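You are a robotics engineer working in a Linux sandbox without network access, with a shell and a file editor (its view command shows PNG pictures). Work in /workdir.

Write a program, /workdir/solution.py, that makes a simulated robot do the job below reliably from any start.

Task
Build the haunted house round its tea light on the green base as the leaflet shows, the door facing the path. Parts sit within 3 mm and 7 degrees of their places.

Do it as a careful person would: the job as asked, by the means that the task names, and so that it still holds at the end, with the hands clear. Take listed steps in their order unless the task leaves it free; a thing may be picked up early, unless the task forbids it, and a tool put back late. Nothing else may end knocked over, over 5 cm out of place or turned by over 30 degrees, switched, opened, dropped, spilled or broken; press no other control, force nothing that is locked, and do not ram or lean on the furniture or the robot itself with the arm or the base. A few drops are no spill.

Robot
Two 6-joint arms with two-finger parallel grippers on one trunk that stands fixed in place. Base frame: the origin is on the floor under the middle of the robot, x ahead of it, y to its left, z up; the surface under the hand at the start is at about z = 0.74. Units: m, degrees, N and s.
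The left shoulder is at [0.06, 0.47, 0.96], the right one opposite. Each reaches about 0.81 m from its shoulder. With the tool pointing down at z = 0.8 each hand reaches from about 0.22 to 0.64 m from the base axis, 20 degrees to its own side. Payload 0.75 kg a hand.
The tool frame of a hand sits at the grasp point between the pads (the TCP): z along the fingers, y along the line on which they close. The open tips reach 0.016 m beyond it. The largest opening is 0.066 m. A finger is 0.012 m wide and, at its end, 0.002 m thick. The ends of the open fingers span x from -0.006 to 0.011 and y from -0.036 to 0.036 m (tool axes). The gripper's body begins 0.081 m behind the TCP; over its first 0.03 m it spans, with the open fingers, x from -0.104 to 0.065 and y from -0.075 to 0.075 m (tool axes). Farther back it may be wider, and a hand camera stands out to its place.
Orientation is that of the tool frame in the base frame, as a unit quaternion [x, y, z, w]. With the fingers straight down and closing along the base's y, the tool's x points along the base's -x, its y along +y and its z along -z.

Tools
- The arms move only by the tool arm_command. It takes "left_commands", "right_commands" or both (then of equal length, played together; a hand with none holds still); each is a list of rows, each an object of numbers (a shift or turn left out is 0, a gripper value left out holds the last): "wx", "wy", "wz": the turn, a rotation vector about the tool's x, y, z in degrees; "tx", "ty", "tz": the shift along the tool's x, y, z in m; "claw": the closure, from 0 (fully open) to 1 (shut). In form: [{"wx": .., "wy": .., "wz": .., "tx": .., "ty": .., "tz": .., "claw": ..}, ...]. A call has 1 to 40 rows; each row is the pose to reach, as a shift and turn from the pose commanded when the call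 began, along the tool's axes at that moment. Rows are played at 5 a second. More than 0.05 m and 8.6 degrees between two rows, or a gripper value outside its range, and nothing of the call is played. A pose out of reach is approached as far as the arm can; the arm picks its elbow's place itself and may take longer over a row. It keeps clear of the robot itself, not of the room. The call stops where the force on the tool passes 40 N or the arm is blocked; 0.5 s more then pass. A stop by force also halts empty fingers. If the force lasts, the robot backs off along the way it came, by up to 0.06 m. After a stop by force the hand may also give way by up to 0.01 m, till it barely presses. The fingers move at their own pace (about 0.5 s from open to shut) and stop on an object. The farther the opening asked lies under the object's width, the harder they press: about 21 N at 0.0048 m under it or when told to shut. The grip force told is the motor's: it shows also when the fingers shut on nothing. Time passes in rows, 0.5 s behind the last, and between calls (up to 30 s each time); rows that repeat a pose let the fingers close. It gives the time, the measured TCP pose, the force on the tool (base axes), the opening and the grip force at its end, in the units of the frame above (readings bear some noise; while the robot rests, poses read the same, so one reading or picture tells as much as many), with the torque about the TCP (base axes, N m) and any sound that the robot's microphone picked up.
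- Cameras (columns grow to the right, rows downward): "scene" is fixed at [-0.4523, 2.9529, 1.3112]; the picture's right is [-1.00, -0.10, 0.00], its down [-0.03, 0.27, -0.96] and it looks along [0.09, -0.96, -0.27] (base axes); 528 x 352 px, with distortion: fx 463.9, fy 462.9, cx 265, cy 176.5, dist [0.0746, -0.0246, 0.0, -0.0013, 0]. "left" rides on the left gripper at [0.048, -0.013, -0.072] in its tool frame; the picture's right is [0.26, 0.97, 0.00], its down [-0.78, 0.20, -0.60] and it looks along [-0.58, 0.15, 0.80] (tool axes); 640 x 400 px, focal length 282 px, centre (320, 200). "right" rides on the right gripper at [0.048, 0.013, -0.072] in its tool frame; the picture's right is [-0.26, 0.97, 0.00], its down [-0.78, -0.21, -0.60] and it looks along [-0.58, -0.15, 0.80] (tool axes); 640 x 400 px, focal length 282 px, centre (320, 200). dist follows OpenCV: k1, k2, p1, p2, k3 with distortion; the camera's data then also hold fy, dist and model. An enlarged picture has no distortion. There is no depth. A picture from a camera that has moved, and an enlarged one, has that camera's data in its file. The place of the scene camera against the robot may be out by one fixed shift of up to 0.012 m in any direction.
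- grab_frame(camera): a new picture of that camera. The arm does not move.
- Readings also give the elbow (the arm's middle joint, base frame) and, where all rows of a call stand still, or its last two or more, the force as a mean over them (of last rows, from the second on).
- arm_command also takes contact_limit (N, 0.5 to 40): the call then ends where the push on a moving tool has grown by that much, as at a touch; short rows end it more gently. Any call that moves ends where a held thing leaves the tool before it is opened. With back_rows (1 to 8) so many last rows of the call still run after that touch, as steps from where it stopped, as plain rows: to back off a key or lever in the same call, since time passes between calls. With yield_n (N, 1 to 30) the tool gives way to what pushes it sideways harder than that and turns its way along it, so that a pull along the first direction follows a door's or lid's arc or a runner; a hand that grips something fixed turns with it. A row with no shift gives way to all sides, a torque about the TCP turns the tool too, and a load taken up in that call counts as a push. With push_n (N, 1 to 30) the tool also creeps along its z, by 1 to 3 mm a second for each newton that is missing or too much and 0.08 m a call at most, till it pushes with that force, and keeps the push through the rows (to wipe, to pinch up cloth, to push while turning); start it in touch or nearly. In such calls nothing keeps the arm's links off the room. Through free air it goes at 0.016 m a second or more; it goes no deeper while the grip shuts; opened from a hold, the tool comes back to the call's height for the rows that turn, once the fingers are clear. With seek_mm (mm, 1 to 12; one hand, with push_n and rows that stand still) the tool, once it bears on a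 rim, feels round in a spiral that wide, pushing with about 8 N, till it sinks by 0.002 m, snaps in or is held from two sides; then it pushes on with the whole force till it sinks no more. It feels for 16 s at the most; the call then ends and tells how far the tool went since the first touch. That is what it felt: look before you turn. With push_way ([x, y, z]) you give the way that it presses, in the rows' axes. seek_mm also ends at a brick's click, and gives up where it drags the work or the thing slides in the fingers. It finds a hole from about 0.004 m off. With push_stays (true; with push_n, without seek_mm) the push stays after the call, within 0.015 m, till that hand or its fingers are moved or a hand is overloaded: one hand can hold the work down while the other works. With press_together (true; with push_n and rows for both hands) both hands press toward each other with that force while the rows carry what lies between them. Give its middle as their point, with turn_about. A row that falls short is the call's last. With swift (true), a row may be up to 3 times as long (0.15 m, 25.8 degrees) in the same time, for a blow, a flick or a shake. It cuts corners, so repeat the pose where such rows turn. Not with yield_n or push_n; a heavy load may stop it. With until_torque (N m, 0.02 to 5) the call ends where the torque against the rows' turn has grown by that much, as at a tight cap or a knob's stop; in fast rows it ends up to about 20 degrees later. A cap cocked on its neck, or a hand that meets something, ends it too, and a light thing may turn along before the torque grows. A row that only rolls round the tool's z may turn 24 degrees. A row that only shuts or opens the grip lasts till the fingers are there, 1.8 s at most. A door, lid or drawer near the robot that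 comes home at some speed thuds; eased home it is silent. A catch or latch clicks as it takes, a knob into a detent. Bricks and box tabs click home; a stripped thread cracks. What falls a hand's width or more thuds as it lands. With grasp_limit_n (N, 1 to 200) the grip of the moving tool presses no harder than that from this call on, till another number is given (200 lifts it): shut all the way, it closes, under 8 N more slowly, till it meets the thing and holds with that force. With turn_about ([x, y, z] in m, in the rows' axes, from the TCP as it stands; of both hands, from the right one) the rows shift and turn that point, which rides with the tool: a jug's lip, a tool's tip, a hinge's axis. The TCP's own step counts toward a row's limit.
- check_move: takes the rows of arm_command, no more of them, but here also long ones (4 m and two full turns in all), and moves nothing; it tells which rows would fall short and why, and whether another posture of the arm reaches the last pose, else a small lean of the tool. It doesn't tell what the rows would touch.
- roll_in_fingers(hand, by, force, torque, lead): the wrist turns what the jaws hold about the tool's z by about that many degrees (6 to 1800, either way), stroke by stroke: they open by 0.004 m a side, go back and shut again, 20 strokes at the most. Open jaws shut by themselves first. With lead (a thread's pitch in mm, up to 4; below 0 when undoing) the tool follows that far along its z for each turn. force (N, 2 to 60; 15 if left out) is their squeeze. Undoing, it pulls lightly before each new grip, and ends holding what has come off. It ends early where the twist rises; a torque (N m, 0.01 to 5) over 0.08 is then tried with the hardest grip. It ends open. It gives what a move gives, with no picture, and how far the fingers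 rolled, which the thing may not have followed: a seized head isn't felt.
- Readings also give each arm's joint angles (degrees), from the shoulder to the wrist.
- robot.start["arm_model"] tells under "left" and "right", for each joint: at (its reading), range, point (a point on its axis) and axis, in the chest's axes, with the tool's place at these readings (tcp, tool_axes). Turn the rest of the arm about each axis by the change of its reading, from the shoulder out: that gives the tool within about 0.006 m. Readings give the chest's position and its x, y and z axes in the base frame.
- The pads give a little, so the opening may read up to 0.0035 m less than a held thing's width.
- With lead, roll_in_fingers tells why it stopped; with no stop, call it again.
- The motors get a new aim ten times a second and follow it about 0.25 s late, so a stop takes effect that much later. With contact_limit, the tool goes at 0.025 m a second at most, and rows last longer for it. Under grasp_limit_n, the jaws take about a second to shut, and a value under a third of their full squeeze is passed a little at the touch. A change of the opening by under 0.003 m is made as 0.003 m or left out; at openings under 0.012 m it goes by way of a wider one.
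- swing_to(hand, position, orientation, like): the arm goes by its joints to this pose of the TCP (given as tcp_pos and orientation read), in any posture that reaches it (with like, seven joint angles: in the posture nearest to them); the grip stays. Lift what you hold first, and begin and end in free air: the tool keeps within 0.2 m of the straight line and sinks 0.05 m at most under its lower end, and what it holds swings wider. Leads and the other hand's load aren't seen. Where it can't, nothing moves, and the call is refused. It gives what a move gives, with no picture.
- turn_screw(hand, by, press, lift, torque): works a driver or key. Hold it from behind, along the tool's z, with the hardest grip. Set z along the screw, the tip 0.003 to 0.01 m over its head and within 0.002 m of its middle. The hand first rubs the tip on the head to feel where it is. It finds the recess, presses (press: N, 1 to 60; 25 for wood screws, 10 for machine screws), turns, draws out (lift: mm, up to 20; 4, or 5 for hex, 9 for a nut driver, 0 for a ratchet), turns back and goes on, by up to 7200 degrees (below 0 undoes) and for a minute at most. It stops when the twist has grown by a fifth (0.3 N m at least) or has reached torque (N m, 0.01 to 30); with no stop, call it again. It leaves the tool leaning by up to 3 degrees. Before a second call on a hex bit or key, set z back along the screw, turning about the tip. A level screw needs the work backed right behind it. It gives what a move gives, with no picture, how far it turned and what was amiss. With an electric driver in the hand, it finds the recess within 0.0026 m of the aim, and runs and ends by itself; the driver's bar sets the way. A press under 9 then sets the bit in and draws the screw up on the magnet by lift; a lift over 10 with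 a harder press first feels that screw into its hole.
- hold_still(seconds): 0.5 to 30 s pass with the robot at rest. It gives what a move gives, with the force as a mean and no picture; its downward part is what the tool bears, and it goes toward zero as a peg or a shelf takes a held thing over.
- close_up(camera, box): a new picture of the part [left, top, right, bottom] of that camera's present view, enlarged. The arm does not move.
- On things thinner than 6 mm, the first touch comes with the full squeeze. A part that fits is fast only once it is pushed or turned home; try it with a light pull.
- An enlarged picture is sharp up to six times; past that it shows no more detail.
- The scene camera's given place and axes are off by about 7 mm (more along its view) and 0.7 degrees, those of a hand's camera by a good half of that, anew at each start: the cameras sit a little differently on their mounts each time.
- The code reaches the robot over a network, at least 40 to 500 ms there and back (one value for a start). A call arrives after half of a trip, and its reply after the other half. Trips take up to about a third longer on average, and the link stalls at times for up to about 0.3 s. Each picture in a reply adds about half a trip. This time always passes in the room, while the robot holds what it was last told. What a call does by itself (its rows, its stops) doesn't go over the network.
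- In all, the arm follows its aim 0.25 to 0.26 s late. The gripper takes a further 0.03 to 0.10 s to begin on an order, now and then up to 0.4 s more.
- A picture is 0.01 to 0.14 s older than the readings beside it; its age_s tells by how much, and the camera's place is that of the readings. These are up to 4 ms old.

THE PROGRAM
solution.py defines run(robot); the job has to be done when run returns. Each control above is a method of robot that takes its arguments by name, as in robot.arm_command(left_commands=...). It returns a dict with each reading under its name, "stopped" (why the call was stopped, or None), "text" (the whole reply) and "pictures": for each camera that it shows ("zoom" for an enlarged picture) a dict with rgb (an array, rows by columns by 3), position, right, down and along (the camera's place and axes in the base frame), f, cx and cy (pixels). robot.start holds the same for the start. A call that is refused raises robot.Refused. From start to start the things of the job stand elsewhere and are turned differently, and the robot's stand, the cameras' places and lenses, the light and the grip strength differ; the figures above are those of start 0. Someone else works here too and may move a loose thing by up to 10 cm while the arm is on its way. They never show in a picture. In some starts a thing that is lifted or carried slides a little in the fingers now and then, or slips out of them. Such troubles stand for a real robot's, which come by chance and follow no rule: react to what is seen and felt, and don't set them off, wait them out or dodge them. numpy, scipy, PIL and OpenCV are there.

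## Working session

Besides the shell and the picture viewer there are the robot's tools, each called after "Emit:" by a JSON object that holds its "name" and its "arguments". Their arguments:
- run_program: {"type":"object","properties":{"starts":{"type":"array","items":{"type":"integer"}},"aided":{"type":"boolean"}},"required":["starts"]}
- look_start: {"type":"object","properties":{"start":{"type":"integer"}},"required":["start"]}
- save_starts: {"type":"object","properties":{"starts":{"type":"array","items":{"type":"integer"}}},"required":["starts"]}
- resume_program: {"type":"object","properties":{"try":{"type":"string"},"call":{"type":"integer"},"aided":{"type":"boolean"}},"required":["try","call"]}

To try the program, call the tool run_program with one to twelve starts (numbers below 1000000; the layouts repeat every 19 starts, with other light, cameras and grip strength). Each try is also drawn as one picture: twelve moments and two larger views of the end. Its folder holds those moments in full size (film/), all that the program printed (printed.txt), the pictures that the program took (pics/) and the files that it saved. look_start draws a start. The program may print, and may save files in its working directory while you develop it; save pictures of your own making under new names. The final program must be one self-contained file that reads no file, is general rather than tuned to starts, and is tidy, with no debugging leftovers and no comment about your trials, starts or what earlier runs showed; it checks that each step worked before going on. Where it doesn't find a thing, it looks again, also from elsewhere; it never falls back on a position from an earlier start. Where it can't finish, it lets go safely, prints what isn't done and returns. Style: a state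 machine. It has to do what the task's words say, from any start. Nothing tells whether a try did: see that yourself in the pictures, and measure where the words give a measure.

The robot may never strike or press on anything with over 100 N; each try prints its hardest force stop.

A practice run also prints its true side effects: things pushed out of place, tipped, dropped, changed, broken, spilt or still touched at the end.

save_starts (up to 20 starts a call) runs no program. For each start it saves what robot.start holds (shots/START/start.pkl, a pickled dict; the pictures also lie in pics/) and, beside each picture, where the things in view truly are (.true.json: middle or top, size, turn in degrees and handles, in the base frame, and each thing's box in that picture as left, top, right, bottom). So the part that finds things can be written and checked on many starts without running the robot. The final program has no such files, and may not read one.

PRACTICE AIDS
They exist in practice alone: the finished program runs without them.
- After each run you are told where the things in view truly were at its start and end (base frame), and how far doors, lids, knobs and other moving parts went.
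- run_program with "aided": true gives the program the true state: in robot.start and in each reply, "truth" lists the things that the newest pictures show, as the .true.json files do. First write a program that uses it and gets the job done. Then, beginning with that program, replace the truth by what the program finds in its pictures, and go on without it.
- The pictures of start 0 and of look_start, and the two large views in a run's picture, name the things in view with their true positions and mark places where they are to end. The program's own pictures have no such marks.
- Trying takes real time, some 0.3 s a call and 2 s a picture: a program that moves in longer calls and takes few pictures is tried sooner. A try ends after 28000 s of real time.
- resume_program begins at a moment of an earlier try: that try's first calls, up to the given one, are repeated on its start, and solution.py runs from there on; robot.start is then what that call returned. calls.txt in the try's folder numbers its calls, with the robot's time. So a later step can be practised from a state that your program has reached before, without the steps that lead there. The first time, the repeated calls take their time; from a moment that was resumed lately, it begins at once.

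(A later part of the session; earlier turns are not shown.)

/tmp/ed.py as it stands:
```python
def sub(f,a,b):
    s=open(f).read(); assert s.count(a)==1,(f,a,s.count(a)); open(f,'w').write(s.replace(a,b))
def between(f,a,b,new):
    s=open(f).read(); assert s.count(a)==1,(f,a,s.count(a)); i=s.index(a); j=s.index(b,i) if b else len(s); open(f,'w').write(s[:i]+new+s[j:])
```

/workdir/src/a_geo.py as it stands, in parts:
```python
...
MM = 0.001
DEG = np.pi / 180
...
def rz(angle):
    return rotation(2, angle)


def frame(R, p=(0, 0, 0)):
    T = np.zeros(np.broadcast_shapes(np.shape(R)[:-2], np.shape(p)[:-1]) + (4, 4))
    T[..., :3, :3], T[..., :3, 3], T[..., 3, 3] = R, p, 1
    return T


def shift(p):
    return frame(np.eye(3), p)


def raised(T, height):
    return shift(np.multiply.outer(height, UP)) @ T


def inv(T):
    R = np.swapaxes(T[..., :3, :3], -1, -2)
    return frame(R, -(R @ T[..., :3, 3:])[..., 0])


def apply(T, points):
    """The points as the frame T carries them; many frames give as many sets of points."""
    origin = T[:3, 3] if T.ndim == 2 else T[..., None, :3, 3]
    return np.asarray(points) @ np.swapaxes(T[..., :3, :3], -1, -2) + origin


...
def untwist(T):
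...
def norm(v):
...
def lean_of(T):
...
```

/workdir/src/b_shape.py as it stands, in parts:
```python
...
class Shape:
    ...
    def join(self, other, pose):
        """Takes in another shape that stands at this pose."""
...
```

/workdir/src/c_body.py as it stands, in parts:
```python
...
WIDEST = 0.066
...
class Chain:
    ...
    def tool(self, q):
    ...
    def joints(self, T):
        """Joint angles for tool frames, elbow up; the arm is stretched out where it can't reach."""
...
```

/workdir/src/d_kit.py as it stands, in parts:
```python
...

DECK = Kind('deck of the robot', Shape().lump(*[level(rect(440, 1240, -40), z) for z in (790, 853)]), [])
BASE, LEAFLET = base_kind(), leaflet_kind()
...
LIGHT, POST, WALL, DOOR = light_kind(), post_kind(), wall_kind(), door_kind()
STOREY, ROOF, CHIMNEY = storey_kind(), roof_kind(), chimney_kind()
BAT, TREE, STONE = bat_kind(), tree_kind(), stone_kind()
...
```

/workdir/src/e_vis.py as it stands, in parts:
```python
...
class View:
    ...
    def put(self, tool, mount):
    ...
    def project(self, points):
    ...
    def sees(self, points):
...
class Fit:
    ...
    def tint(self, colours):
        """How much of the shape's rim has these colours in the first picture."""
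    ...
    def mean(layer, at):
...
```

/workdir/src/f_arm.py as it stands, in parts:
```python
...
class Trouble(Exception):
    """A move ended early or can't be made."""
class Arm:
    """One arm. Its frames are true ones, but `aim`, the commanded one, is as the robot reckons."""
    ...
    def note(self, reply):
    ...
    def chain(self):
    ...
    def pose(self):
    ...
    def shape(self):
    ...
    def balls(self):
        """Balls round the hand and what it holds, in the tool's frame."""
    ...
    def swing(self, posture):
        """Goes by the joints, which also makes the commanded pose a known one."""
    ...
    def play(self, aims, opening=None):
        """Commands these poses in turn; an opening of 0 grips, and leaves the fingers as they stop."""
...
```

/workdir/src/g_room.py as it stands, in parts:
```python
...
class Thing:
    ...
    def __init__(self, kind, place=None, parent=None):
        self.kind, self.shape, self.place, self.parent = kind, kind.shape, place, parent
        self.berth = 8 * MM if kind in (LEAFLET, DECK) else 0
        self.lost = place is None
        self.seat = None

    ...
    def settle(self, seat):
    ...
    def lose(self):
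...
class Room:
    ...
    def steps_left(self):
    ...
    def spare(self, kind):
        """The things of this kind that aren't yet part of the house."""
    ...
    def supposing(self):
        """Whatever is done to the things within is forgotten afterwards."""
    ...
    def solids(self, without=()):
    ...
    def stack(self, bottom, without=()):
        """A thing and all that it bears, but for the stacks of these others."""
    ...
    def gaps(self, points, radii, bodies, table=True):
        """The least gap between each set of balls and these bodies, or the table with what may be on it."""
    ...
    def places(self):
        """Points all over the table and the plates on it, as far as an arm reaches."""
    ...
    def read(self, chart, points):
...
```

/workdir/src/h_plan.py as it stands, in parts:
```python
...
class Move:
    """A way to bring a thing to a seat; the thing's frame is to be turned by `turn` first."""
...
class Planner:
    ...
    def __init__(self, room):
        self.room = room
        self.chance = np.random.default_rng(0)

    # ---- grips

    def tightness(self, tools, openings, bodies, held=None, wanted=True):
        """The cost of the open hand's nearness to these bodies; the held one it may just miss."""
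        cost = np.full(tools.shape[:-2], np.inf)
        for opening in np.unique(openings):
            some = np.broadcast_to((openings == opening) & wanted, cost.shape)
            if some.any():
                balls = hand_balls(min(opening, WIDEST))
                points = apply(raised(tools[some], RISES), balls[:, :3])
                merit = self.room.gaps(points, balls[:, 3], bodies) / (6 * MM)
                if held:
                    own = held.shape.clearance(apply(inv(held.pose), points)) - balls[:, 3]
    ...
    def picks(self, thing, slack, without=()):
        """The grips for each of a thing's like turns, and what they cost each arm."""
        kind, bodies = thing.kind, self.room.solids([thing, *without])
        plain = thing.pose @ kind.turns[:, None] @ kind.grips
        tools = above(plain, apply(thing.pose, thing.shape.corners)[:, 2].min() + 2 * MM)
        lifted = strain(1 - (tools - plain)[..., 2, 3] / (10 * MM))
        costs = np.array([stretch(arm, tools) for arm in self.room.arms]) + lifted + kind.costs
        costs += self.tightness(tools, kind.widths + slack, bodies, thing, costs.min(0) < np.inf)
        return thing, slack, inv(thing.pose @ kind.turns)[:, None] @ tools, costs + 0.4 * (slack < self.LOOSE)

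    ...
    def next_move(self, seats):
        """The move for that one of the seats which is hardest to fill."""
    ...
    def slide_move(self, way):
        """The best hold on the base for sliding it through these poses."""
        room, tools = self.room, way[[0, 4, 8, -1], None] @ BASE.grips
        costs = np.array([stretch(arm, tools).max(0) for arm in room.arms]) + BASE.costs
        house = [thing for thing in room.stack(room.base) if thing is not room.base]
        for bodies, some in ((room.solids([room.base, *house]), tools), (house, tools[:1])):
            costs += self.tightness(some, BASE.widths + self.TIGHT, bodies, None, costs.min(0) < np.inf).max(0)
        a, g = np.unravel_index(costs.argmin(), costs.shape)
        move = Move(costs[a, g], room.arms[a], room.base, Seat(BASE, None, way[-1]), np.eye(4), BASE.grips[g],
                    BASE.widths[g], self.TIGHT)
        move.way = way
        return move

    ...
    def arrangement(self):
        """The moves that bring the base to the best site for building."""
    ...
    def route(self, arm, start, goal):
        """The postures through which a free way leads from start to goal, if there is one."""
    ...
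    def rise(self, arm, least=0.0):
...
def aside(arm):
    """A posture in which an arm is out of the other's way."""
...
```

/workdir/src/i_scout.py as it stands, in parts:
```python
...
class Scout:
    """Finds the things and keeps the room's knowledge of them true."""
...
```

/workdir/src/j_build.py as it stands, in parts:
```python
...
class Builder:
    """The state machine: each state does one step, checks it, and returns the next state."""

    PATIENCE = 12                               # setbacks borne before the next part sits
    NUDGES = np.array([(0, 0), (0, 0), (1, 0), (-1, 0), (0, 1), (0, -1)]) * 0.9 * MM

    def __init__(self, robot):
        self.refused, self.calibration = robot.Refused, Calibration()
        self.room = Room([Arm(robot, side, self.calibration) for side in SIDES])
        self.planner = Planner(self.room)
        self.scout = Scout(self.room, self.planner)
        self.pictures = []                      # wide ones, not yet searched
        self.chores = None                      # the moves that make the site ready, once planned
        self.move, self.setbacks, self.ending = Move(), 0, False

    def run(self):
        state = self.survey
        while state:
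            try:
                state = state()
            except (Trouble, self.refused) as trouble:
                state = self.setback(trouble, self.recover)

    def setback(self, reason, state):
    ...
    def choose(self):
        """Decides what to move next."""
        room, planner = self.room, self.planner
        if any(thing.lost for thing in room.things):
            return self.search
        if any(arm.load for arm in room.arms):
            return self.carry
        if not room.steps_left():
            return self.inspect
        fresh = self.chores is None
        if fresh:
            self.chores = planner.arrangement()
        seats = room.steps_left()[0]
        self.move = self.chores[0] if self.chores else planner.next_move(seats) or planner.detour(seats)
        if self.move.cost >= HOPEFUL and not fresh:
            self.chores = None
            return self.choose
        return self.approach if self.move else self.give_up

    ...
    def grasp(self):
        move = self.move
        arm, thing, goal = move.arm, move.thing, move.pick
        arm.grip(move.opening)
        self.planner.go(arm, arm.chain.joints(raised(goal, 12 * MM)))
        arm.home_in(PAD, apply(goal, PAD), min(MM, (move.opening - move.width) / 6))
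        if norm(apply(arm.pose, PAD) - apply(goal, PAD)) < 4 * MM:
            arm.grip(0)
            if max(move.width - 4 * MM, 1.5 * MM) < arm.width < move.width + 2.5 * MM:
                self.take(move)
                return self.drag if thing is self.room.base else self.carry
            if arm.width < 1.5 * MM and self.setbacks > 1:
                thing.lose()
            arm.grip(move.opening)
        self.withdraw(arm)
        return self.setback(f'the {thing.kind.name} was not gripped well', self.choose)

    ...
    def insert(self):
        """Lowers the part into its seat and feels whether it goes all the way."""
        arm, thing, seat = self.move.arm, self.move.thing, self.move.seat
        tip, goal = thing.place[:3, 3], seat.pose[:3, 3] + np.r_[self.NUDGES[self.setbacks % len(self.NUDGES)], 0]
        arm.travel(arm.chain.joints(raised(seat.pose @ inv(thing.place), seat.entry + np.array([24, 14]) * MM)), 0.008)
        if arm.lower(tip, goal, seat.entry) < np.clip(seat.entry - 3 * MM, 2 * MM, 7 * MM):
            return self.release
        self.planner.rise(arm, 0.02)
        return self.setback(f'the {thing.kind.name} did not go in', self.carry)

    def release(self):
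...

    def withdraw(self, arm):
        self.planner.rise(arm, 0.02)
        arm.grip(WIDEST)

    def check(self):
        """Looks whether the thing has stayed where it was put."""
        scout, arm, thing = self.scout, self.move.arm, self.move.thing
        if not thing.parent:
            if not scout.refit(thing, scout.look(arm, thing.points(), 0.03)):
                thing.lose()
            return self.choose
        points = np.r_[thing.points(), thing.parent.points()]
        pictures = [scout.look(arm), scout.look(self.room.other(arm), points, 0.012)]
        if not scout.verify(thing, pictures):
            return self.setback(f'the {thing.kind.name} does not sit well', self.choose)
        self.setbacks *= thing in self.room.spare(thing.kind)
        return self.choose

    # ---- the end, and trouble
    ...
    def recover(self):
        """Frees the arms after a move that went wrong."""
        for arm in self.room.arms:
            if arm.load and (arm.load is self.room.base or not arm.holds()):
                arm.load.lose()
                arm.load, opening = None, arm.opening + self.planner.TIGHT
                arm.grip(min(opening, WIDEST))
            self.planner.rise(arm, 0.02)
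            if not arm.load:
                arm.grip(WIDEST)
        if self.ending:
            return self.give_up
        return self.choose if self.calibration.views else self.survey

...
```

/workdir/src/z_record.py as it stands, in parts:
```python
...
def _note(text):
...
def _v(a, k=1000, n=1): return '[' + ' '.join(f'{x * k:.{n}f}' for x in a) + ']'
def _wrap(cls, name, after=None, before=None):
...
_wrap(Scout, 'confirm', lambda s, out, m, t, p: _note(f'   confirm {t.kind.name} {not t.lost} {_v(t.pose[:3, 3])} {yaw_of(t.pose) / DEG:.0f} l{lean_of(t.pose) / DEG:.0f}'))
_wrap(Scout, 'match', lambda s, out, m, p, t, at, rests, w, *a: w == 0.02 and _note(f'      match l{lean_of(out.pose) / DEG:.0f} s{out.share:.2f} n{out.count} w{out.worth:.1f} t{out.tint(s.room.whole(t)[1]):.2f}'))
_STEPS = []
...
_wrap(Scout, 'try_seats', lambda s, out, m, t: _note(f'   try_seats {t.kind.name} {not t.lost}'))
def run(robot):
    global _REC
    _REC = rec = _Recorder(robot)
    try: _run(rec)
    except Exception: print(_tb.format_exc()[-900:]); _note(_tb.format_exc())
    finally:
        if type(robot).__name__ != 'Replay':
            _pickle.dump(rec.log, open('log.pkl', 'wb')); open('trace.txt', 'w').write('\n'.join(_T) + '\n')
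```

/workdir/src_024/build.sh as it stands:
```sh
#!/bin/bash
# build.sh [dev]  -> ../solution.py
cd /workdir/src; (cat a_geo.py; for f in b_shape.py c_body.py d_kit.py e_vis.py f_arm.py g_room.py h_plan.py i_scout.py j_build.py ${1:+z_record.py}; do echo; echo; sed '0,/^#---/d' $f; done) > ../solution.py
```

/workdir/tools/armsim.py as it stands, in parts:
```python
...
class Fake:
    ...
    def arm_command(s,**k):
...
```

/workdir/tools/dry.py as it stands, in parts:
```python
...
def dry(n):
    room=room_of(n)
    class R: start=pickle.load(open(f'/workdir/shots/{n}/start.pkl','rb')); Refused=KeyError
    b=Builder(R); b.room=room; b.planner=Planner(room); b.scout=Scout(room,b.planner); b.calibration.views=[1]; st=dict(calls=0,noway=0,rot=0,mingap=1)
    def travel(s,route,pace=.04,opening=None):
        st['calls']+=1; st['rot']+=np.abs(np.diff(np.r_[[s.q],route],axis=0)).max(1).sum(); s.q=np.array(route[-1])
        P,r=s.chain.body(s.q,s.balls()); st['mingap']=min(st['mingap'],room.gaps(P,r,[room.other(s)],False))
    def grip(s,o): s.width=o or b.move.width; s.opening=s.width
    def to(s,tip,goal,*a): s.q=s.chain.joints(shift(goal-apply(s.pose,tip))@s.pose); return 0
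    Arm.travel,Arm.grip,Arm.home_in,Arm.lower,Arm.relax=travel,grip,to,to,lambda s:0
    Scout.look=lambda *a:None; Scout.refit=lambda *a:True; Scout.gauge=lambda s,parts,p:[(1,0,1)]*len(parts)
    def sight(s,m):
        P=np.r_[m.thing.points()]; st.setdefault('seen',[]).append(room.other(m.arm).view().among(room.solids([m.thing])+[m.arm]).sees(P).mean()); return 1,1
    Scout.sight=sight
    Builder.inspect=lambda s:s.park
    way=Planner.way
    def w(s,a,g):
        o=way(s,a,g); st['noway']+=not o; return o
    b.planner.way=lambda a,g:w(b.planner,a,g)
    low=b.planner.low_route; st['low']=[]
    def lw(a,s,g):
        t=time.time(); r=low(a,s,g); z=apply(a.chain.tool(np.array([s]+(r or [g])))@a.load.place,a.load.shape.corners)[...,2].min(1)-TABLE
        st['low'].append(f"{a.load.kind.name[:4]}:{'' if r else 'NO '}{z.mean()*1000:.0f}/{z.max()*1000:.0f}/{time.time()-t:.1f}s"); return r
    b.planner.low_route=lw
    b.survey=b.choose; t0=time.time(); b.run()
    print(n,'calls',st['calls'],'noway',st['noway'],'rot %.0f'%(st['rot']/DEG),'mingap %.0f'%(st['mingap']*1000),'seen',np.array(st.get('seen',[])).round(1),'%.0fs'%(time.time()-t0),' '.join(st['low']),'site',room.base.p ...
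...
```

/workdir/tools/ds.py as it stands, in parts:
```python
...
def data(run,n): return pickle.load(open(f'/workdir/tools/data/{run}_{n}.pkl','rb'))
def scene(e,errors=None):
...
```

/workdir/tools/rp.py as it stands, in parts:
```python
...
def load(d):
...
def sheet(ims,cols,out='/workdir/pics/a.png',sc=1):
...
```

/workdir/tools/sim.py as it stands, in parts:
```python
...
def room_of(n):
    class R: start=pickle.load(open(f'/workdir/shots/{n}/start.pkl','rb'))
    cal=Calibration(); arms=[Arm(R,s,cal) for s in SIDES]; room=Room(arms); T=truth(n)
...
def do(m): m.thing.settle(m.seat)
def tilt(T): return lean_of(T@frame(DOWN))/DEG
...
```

```bash
kill -- -$(cat /tmp/bash_jobs.1000/2d5b8e0a88f7/pid); cd /workdir/tools; export OMP_NUM_THREADS=1; python - <<'E'
exec(open('/tmp/ed.py').read())
sub('dry.py',"    b.survey=b.choose;","""    if os.environ.get('V'):
        ap=b.approach
        def approach():
            m=b.move; print(f' {time.time()-t0:.0f}s',m.thing.kind.name,m.arm.side,'%.2f'%m.cost,'w%.0f'%(m.width*1000),'tilt %.0f>%.0f'%(tilt(m.pick),tilt(m.seat.pose@m.grip)),m.thing.pose[:3,3]*1000,'l%.0f'%(lean_of(m.thing.pose)/DEG),'->',m.seat.pose[:3,3]*1000,'l%.0f'%(lean_of(m.seat.pose)/DEG),flush=True); return ap()
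        b.approach=approach
    b.survey=b.choose;""")
E
V=1 timeout 280 python dry.py 4 | cut -c1-200
```

```text
 89s tea light left 0.01 w37 tilt 10>10 [345. 138. 740.] l0 -> [315. 285. 740.] l0
 90s base left 0.00 w55 tilt 0>0 [530. 162. 740.] l0 -> [380. 100. 740.] l0
 95s tea light left 0.25 w37 tilt 0>0 [315. 285. 740.] l0 -> [399.92  98.26 754.  ] l0
 98s post left 0.10 w16 tilt 30>30 [479.36 -36.18 744.  ] l0 -> [367.2  137.26 744.  ] l0
 103s post left 0.26 w16 tilt 40>40 [497.95 -76.06 744.  ] l0 -> [438.92 130.98 744.  ] l0
 105s post right 0.19 w16 tilt 30>30 [ 516.55 -115.94  744.  ] l0 -> [432.65  59.26 744.  ] l0
 106s post right 0.05 w16 tilt 20>20 [ 535.14 -155.82  744.  ] l0 -> [360.92  65.53 744.  ] l0
 108s window wall left 0.00 w5 tilt 0>0 [430.69 338.55 744.  ] l0 -> [403.06 134.12 754.  ] l0
 110s window wall left 0.00 w5 tilt 0>0 [462.38 334.09 744.  ] l0 -> [435.79  95.12 754.  ] l0
 111s window wall left 0.00 w5 tilt 0>0 [494.07 329.64 744.  ] l0 -> [396.79  62.39 754.  ] l0
 114s door wall left 0.00 w5 tilt 0>0 [399. 343. 744.] l0 -> [364.06 101.39 754.  ] l0
 116s upper storey left 0.08 w44 tilt 20>20 [641. 451. 740.] l0 -> [399.92  98.26 814.  ] l0
 119s roof left 0.03 w20 tilt 10>10 [333. 444. 740.] l0 -> [399.92  98.26 864.  ] l0
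 121s chimney left 0.78 w21 tilt 40>40 [626.  58. 740.] l0 -> [397.66  72.36 890.  ] l0
 130s chimney right 3.20 w32 tilt 4>4 [ 401.77 -235.21  745.8 ] l86 -> [ 365.   -265.96  745.8 ] l86
 130s chimney right 0.82 w15 tilt 36>50 [ 365.   -265.96  745.8 ] l86 -> [402.19 124.16 890.  ] l0
 131s bat right 0.25 w8 tilt 50>50 [ 471.59 -156.76  744.  ] l0 -> [399.92  98.26 890.  ] l0
 134s tree left 0.17 w8 tilt 30>30 [435.67 -79.73 744.  ] l0 -> [335.94 170.11 744.  ] l0
 136s gravestone right 0.11 w8 tilt 20>20 [378.87 -95.18 744.  ] l0 -> [324.79  42.59 744.  ] l0
The house is built.
4 calls 182 noway 7 rot 6154 mingap 8 seen [0.9 1.  1.  1.  1.  1.  0.9 0.8 0.9 0.8 0.9 0.8 0.6 0.5 0.9 0.6 0.8 0.6] 137s tea :33/34/0.2s tea :39/54/0.4s post:37/44/0.5s post:37/44/0.4s post:38/44/0.2
```

```bash
cd /workdir/tools; export OMP_NUM_THREADS=1; (timeout 560 python dry.py 2 3 5 6 7 8 10 > /tmp/a.txt 2>&1 &) ; V=1 timeout 400 python dry.py 9 | cut -c1-200 | head -40;  cut -c1-60 /tmp/a.txt; grep -o "site.*\|[a-z]*:NO" /tmp/a.txt
```

```text
 78s base left 0.00 w55 tilt 0>0 [306.  62. 740.] l0 -> [320.  20. 740.] l0
 80s tea light left 0.23 w37 tilt 0>0 [390. 350. 740.] l0 -> [317.91  39.89 754.  ] l0
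 87s post right 0.09 w16 tilt 30>30 [ 347.81 -128.81  744.  ] l0 -> [349.95  79.46 744.  ] l0
 92s post right 0.02 w16 tilt 10>10 [ 359.94 -171.1   744.  ] l0 -> [278.34  71.93 744.  ] l0
 95s post right 0.01 w16 tilt 10>10 [ 372.06 -213.4   744.  ] l0 -> [357.48   7.85 744.  ] l0
 97s post right 0.00 w16 tilt 0>0 [ 384.19 -255.69  744.  ] l0 -> [285.87   0.32 744.  ] l0
 99s window wall left 0.00 w5 tilt 0>0 [331.6  237.36 744.  ] l0 -> [282.11  36.13 754.  ] l0
 101s window wall left 0.00 w5 tilt 0>0 [362.2  246.71 744.  ] l0 -> [314.15  75.69 754.  ] l0
 102s window wall left 0.00 w5 tilt 0>0 [392.81 256.07 744.  ] l0 -> [353.71  43.65 754.  ] l0
 105s door wall left 0.00 w5 tilt 0>0 [301. 228. 744.] l0 -> [321.67   4.09 754.  ] l0
 108s upper storey left 0.00 w44 tilt 0>0 [536. 280. 740.] l0 -> [317.91  39.89 814.  ] l0
 111s roof left 0.00 w20 tilt 0>0 [476. 389. 740.] l0 -> [317.91  39.89 864.  ] l0
 114s chimney left 0.02 w15 tilt 10>10 [445.  25. 740.] l0 -> [292.05  37.17 890.  ] l0
 116s chimney right 0.09 w15 tilt 30>30 [ 440. -200.  740.] l0 -> [343.77  42.61 890.  ] l0
 118s bat right 0.12 w8 tilt 30>30 [ 321.27 -246.69  744.  ] l0 -> [317.91  39.89 890.  ] l0
 120s tree right 0.20 w8 tilt 0>0 [ 297.84 -164.98  744.  ] l0 -> [259.59 -36.62 744.  ] l0
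 128s gravestone right 8.41 w26 tilt 40>50 [ 239.33 -171.35  744.  ] l0 -> [ 465. -208.  744.] l90
 136s gravestone right 8.41 w26 tilt 40>50 [ 239.33 -171.35  744.  ] l0 -> [ 465. -208.  744.] l90
 142s gravestone right 8.41 w26 tilt 40>50 [ 239.33 -171.35  744.  ] l0 -> [ 465. -208.  744.] l90
 148s gravestone right 8.41 w26 tilt 40>50 [ 239.33 -171.35  744.  ] l0 -> [ 465. -208.  744.] l90
 154s gravestone right 8.41 w26 tilt 40>50 [ 239.33 -171.35  744.  ] l0 -> [ 465. -208.  744.] l90
 160s gravestone right 8.41 w26 tilt 40>50 [ 239.33 -171.35  744.  ] l0 -> [ 465. -208.  744.] l90
 167s gravestone right 8.41 w26 tilt 40>50 [ 239.33 -171.35  744.  ] l0 -> [ 465. -208.  744.] l90
 173s gravestone right 8.41 w26 tilt 40>50 [ 239.33 -171.35  744.  ] l0 -> [ 465. -208.  744.] l90
 180s gravestone right 8.41 w26 tilt 40>50 [ 239.33 -171.35  744.  ] l0 -> [ 465. -208.  744.] l90
 186s gravestone right 8.41 w26 tilt 40>50 [ 239.33 -171.35  744.  ] l0 -> [ 465. -208.  744.] l90
 192s gravestone right 8.41 w26 tilt 40>50 [ 239.33 -171.35  744.  ] l0 -> [ 465. -208.  744.] l90
 198s gravestone right 8.41 w26 tilt 40>50 [ 239.33 -171.35  744.  ] l0 -> [ 465. -208.  744.] l90
 204s gravestone right 8.41 w26 tilt 40>50 [ 239.33 -171.35  744.  ] l0 -> [ 465. -208.  744.] l90
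 211s gravestone right 8.41 w26 tilt 40>50 [ 239.33 -171.35  744.  ] l0 -> [ 465. -208.  744.] l90
 217s gravestone right 8.41 w26 tilt 40>50 [ 239.33 -171.35  744.  ] l0 -> [ 465. -208.  744.] l90
 224s gravestone right 8.41 w26 tilt 40>50 [ 239.33 -171.35  744.  ] l0 -> [ 465. -208.  744.] l90
 232s gravestone right 8.41 w26 tilt 40>50 [ 239.33 -171.35  744.  ] l0 -> [ 465. -208.  744.] l90
 240s gravestone right 8.41 w26 tilt 40>50 [ 239.33 -171.35  744.  ] l0 -> [ 465. -208.  744.] l90
 247s gravestone right 8.41 w26 tilt 40>50 [ 239.33 -171.35  744.  ] l0 -> [ 465. -208.  744.] l90
 255s gravestone right 8.41 w26 tilt 40>50 [ 239.33 -171.35  744.  ] l0 -> [ 465. -208.  744.] l90
 262s gravestone right 8.41 w26 tilt 40>50 [ 239.33 -171.35  744.  ] l0 -> [ 465. -208.  744.] l90
 268s gravestone right 8.41 w26 tilt 40>50 [ 239.33 -171.35  744.  ] l0 -> [ 465. -208.  744.] l90
 275s gravestone right 8.41 w26 tilt 40>50 [ 239.33 -171.35  744.  ] l0 -> [ 465. -208.  744.] l90
 281s gravestone right 8.41 w26 tilt 40>50 [ 239.33 -171.35  744.  ] l0 -> [ 465. -208.  744.] l90
The house is built.
2 calls 144 noway 2 rot 5512 mingap 23 seen [0.9 1.  0.9 0.9
The house is built.
3 calls 159 noway 4 rot 6985 mingap 9 seen [0.8 0.9 0.9 1.  
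The house is built.
5 calls 158 noway 4 rot 5886 mingap 7 seen [0.9 1.  0.8 0.8 
The house is built.
6 calls 151 noway 0 rot 5697 mingap 12 seen [1.  1.  1.  0.8
The house is built.
7 calls 149 noway 2 rot 5512 mingap 17 seen [0.8 0.7 0.9 0.9
tree:NO
site [340.  40.]
site [380.  80.]
site [340. -40.]
site [360.  20.]
site [340. 140.]
```

```bash
cd /workdir/tools; export OMP_NUM_THREADS=1; cat > t30.py <<'E'
from ds import *
pics=[]
for n in (39,44,48,42):
    E,_=data(24,n); err=E[-1]['errors']
    for e in E:
        if e['f']<300 or e['call']<45:
            p=scene(e,err)[1]; line=np.c_[np.full(200,.18),np.linspace(-.55,.55,200),np.full(200,.845)]
            if p.sees(line).sum()>14: pics.append(p)
print(len(pics))
X,Z=np.arange(165,201,1.),np.arange(770,871,2.); groups={'behind':[p for p in pics if p.eye[0]<.1],'above':[p for p in pics if .1<=p.eye[0]<.25],'front':[p for p in pics if p.eye[0]>=.25]}
ims=[]
for name,ps in groups.items():
    S=np.zeros((len(Z),len(X)))
    for p in ps[:25]:
        line=np.c_[np.full(120,.18),np.linspace(-.55,.55,120),np.full(120,.83)]; line=line[p.sees(line)]
        if len(line)<5: continue
        g=np.log(p.smooth.sum(2)+20); G=np.hypot(*np.gradient(g)).astype(np.float32)
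        pts=line[None,None]*[0,1,0]+np.stack(np.broadcast_arrays(X[None]/1e3,0,Z[:,None]/1e3),-1)[:,:,None]
        uv=p.project(pts).astype(np.float32); s=np.median(cv2.remap(G,uv.reshape(-1,len(line),2),None,cv2.INTER_LINEAR),1).reshape(S.shape); S+=s/s.max()
    print(name,len(ps)); ims.append(S/S.max())
im=cv2.resize((np.dstack(ims)[::-1]*255).astype(np.uint8),None,fx=12,fy=12,interpolation=cv2.INTER_NEAREST)
for i,z in enumerate(Z[::-1]):
    if z%10==0: cv2.putText(im,str(int(z)),(0,i*12+10),0,.4,(255,255,255))
for i,x in enumerate(X):
    if x%5==0: cv2.putText(im,str(int(x)),(i*12-4,600),0,.4,(255,255,255))
sheet([im],1)
E
python t30.py; cut -c1-60 /tmp/a.txt | tail -4
```

```text
82
behind 5
above 18
front 59
The house is built.
7 calls 149 noway 2 rot 5512 mingap 17 seen [0.8 0.7 0.9 0.9
The house is built.
8 calls 148 noway 4 rot 6598 mingap 16 seen [0.6 1.  1.  1. 
```

View /workdir/pics/a.png

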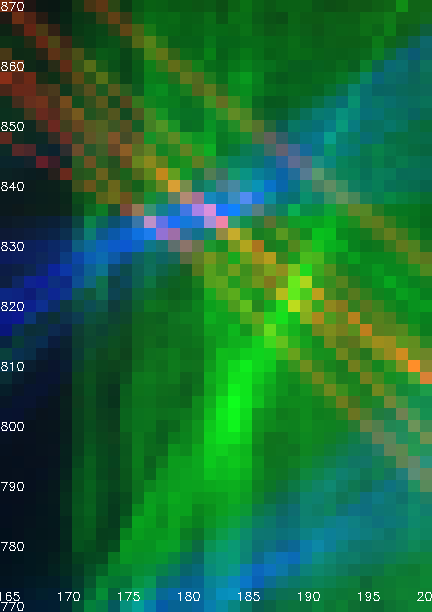

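```bash
cd /workdir/src; python - <<'E'
exec(open('/tmp/ed.py').read())
sub('d_kit.py','for z in (790, 853)','for z in (775, 834)')
sub('g_room.py','''8 * MM if kind in (LEAFLET, DECK) else 0''','''{LEAFLET: 8 * MM, DECK: 4 * MM}.get(kind, 0)''')
sub('j_build.py','''        self.setbacks *= thing in self.room.spare(thing.kind)
        return self.choose
''','''        if thing in self.room.spare(thing.kind):
            return self.setback(f'the {thing.kind.name} has to be taken anew', self.choose)
        self.setbacks = 0
        return self.choose
''')
sub('j_build.py','''                thing.lose()
            return self.choose
        points''','''                thing.lose()
            return self.choose if chore else self.setback(f'the {thing.kind.name} has to be taken anew', self.choose)
        points''')
E
grep -n "chores" j_build.py
```

```text
17:        self.chores = None                      # the moves that make the site ready, once planned
78:        if self.chores:
79:            self.chores = None
103:        fresh = self.chores is None
105:            self.chores = planner.arrangement()
107:        self.move = self.chores[0] if self.chores else planner.next_move(seats) or planner.detour(seats)
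109:            self.chores = None
124:            self.chores = None if self.chores else self.chores
209:        if self.chores and thing is self.chores[0].thing:
210:            self.chores.pop(0)
```

```bash
cd /workdir/src; python - <<'E'
exec(open('/tmp/ed.py').read())
sub('j_build.py','''        if thing in self.room.spare(thing.kind):
            return self.setback(f'the {thing.kind.name} has to be taken anew', self.choose)
        self.setbacks = 0
        return self.choose
''','''        if thing not in self.room.spare(thing.kind):
            self.setbacks, self.attempts, self.planner.shunned = 0, 0, []
        return self.choose
''')
sub('j_build.py','''            return self.choose if chore else self.setback(f'the {thing.kind.name} has to be taken anew', self.choose)
''','''            return self.choose
''')
sub('j_build.py','''        self.move, self.setbacks, self.ending = Move(), 0, False
''','''        self.move, self.attempts, self.setbacks, self.ending = Move(), 0, 0, False
''')
sub('j_build.py','''# setbacks borne before the next part sits''','''# setbacks, or moves, borne before the next part sits''')
sub('j_build.py','''        return self.approach if self.move else self.give_up''','''        self.attempts += 1
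        return self.approach if self.move and self.attempts <= self.PATIENCE else self.give_up''')
sub('j_build.py','''    PATIENCE = 12  ''','''    PATIENCE = 16  ''')
sub('j_build.py','''                state = self.setback(trouble, self.recover)''','''                if state in (self.approach, self.grasp):
                    self.planner.shun(self.move)
                state = self.setback(trouble, self.recover)''')
sub('j_build.py','''        self.withdraw(arm)
        return self.setback(f'the {thing.kind.name} was not gripped well', self.choose)''','''        raise Trouble(f'the {thing.kind.name} was not gripped well')''')
sub('j_build.py','''        self.withdraw(arm)
        if self.chores and''','''        self.planner.rise(arm, 0.02)
        arm.grip(WIDEST)
        if self.chores and''')
sub('j_build.py','''    def withdraw(self, arm):
        self.planner.rise(arm, 0.02)
        arm.grip(WIDEST)

''','')
sub('j_build.py','''        if self.ending:
            return self.give_up
        return self.choose if''','''        if self.chores:
            self.chores = None
        if self.ending:
            return self.give_up
        return self.choose if''')
sub('h_plan.py','''        self.chance = np.random.default_rng(0)
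''','''        self.chance = np.random.default_rng(0)
        self.shunned = []                       # picks that have failed: arm, thing and tool frame

    def shun(self, move):
        self.shunned.append((move.arm, move.thing, move.pick))

    def aversion(self, thing, tools):
        """What it costs each arm to take the thing by these tool frames as it has tried in vain."""
        costs = np.zeros((2, *tools.shape[:-2]))
        for arm, other, pick in self.shunned:
            alike = (tools[..., :3, :3] * pick[:3, :3]).sum((-1, -2)) > 1 + 2 * np.cos(15 * DEG)
            costs[self.room.arms.index(arm)] += 0.25 * alike * (other is thing)
        return costs
''')
sub('h_plan.py','''for arm in self.room.arms]) + lifted + kind.costs
''','''for arm in self.room.arms]) + lifted + kind.costs
        costs += self.aversion(thing, tools)
''')
sub('h_plan.py','''for arm in room.arms]) + BASE.costs
''','''for arm in room.arms]) + BASE.costs
        costs += self.aversion(room.base, tools[0])
''')
sub('z_record.py','''w == 0.02 and''','''w == 0.03 and''')
sub('z_record.py','''def run(robot):
    global _REC
''','''_wrap(Planner, 'low_route', lambda s, out, m, *a: not out and _note('   no low route'))
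_tumble = tumble
def tumble(pictures, shape, colours, near):
    fits = _tumble(pictures, shape, colours, near); f = max(fits, key=lambda f: f.worth)
    _note(f'      tumble {_v(f.pose[:3, 3])} l{lean_of(f.pose) / DEG:.0f} s{f.share:.2f} n{f.count} w{f.worth:.1f} t{f.tint(colours):.2f}'); return fits
_DROPS = 0
def _inject(robot):
    rng = np.random.default_rng(int(abs(robot.start['left_tcp_pos'][0] * 1e4 + robot.start['pictures']['left']['rgb'].mean() * 1e3)))
    kinds = [LIGHT, POST, WALL, DOOR, STOREY, ROOF, CHIMNEY, BAT, TREE, STONE]
    due = [kinds[k] for k in rng.permutation(10)[:_DROPS]]; play = Arm.play
    def dropping(self, aims, opening=None):
        if self.load and self.load.kind in due and len(aims) >= 9 and norm((aims[-1] - aims[0])[:2, 3]) > 0.06:
            due.remove(self.load.kind); k = int(rng.integers(1, min(len(aims), 37) - 2)); part = aims[:k + 3]
            values = (untwist(inv(self.aim) @ part) / np.r_[1, 1, 1, DEG, DEG, DEG]).round(7).tolist()
            rows = [dict(zip(('tx', 'ty', 'tz', 'wx', 'wy', 'wz'), v)) for v in values]
            for row in rows[k:]: row['claw'] = float(np.clip(1 - (self.opening + 0.008) / WIDEST, 0, 1))
            self.note(self.robot.arm_command(**{self.side + '_commands': rows})); self.aim = part[-1]
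            at = self.chain.tool(self.plain.joints(part[k])) @ self.load.place
            _note(f'DROPPED {self.load.kind.name} row {k}/{len(aims)} at {_v(at[:3, 3])}'); print('test drop', self.load.kind.name, _v(at[:3, 3], n=0))
            opening = self.opening; self.note(self.robot.arm_command(**{self.side + '_commands': [{'claw': 1.0}]})); self.swing(self.q)
            raise Trouble('dropped')
        return play(self, aims, opening)
    Arm.play = dropping
def run(robot):
    global _REC
    if _DROPS: _inject(robot)
''')
E
sed -i 's/^_DROPS = 0/_DROPS = 3/' z_record.py; ./build.sh dev; cd ../tools; export OMP_NUM_THREADS=1; pkill -f dry.py; (timeout 300 python dry.py 10 11 > /tmp/a.txt 2>&1 &) ; V=1 timeout 300 python dry.py 9 | cut -c1-200 | tail -8; cut -c1-60 /tmp/a.txt; python -c "
import sys; sys.path.insert(0,'/workdir'); import solution"
```

```text
 53s roof left 0.01 w20 tilt 10>10 [476. 389. 740.] l0 -> [343.13  19.75 864.  ] l0
 55s chimney left 0.04 w15 tilt 20>20 [455. 180. 740.] l0 -> [368.81  15.69 890.  ] l0
 58s chimney right 0.04 w15 tilt 20>20 [ 440. -200.  740.] l0 -> [317.45  23.82 890.  ] l0
 60s bat right 0.33 w8 tilt 30>30 [ 321.27 -246.69  744.  ] l0 -> [343.13  19.75 890.  ] l0
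 62s gravestone right 0.38 w8 tilt 20>20 [ 239.33 -171.35  744.  ] l0 -> [393.41 -59.08 744.  ] l0
 64s tree right 0.14 w8 tilt 20>20 [ 297.84 -164.98  744.  ] l0 -> [266.99 -39.06 744.  ] l0
The house is built.
9 calls 165 noway 5 rot 7026 mingap 9 seen [0.6 0.8 1.  1.  1.  0.6 0.9 0.8 0.8 0.9 0.9 0.8 0.6 0.8 0.6 0.5 0.7] 68s chim:34/36/0.1s tea :48/60/0.5s post:38/44/0.4s post:37/44/0.4s post:37/44/1.0s pos
The house is built.
10 calls 147 noway 2 rot 6076 mingap 16 seen [0.8 0.9 0.8 0.
```

```bash
cd /workdir/tools; export OMP_NUM_THREADS=1; cat > fallen.py <<'E'
"""planning only: a part of each kind lies in a random rest near the site; can it be brought home?"""
from sim import *
import j_build as J
from j_build import *
def scenarios(n):
    room=room_of(n); rng=np.random.default_rng(n)
    class R: start=pickle.load(open(f'/workdir/shots/{n}/start.pkl','rb')); Refused=KeyError
    def travel(s,route,pace=.04,opening=None): s.q=np.array(route[-1])
    def grip(s,o): s.width=o or b.move.width; s.opening=s.width
    def to(s,tip,goal,*a): s.q=s.chain.joints(shift(goal-apply(s.pose,tip))@s.pose); return 0
    Arm.travel,Arm.grip,Arm.home_in,Arm.lower,Arm.relax=travel,grip,to,to,lambda s:0
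    Scout.look=lambda *a:None; Scout.refit=lambda *a:True; Scout.gauge=lambda s,parts,p:[(1,0,1)]*len(parts); Scout.sight=lambda s,m:(1,1)
    pl=Planner(room)
    for m in pl.arrangement(): do(m)
    while room.steps_left():
        seats=room.steps_left()[0]; m=pl.next_move(seats); thing=m.thing if m else room.spare(seats[0].kind)[0]; seat=m.seat if m else seats[0]
        if len(seats)==1 or thing.kind in (TREE,STONE):
            with room.supposing():
                k=thing.kind; a,c=thing.pose[:3,3].copy(),seat.pose[:3,3]; r=0 if rng.random()<.15 and k in(LIGHT,STOREY,ROOF) else rng.integers(1,len(k.rests))
                if k is POST or k in (BAT,TREE,STONE): r=rng.choice([i for i,x in enumerate(k.rests) if x[2,3]<.05 and apply(x,k.shape.corners)[:,2].max()<.02])
                thing.lose(); P=room.places()
                for _ in range(300):
                    at=a+(c-a)*rng.random()+rng.normal(0,.04,3); at=P[norm(P[:,:2]-at[:2]).argmin()]
                    T=frame(rz(rng.random()*6.3),at)@k.rests[r]
                    if room.gaps(apply(raised(T,2*MM),k.balls[:,:3]),0*k.balls[:,3],room.solids())>1*MM and at[0]>.23: break
                thing.put(T); b=Builder(R); b.room=room; b.planner=Planner(room); b.scout=Scout(room,b.planner); b.calibration.views=[1]; b.chores=[]; log=[]; t0=time.time()
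                for x in room.arms: x.q=aside(x); x.load=None; x.opening=WIDEST
                ap=b.approach
                def approach():
                    m=b.move; log.append(f"{m.thing.kind.name[:4]} {m.arm.side[0]}{m.cost:.1f} w{m.width*1000:.0f} {tilt(m.pick):.0f}>{tilt(m.seat.pose@m.grip):.0f} l{lean_of(m.seat.pose)/DEG:.0f}{'s' if m.seat.support else ''}"); return ap()
                b.approach=approach; ch=b.choose; left=len(sum(room.steps_left(),[]))
                b.choose=lambda: None if thing not in room.spare(k) else ch()
                b.report=lambda:None; b.setback=lambda reason,st,sb=b.setback:(log.append(str(reason)[-18:]),sb(reason,st))[1]; J.print=lambda *a:None
                b.survey=b.choose; b.run()
                print(n,'OK  ' if thing not in room.spare(k) else 'FAIL',k.name,'l%.0f'%(lean_of(T)/DEG),(at*1000).round(),'%.0fs'%(time.time()-t0),' | '.join(log[:7]),flush=True)
            for x in room.arms: x.load=None; x.opening=WIDEST
        thing.settle(seat)
for n in map(int,sys.argv[1:]): scenarios(n)
E
(timeout 2000 nice python fallen.py 0 1 2 3 5 6 7 8 > /tmp/f.txt 2>&1 &)
```

```text
(no output)
```

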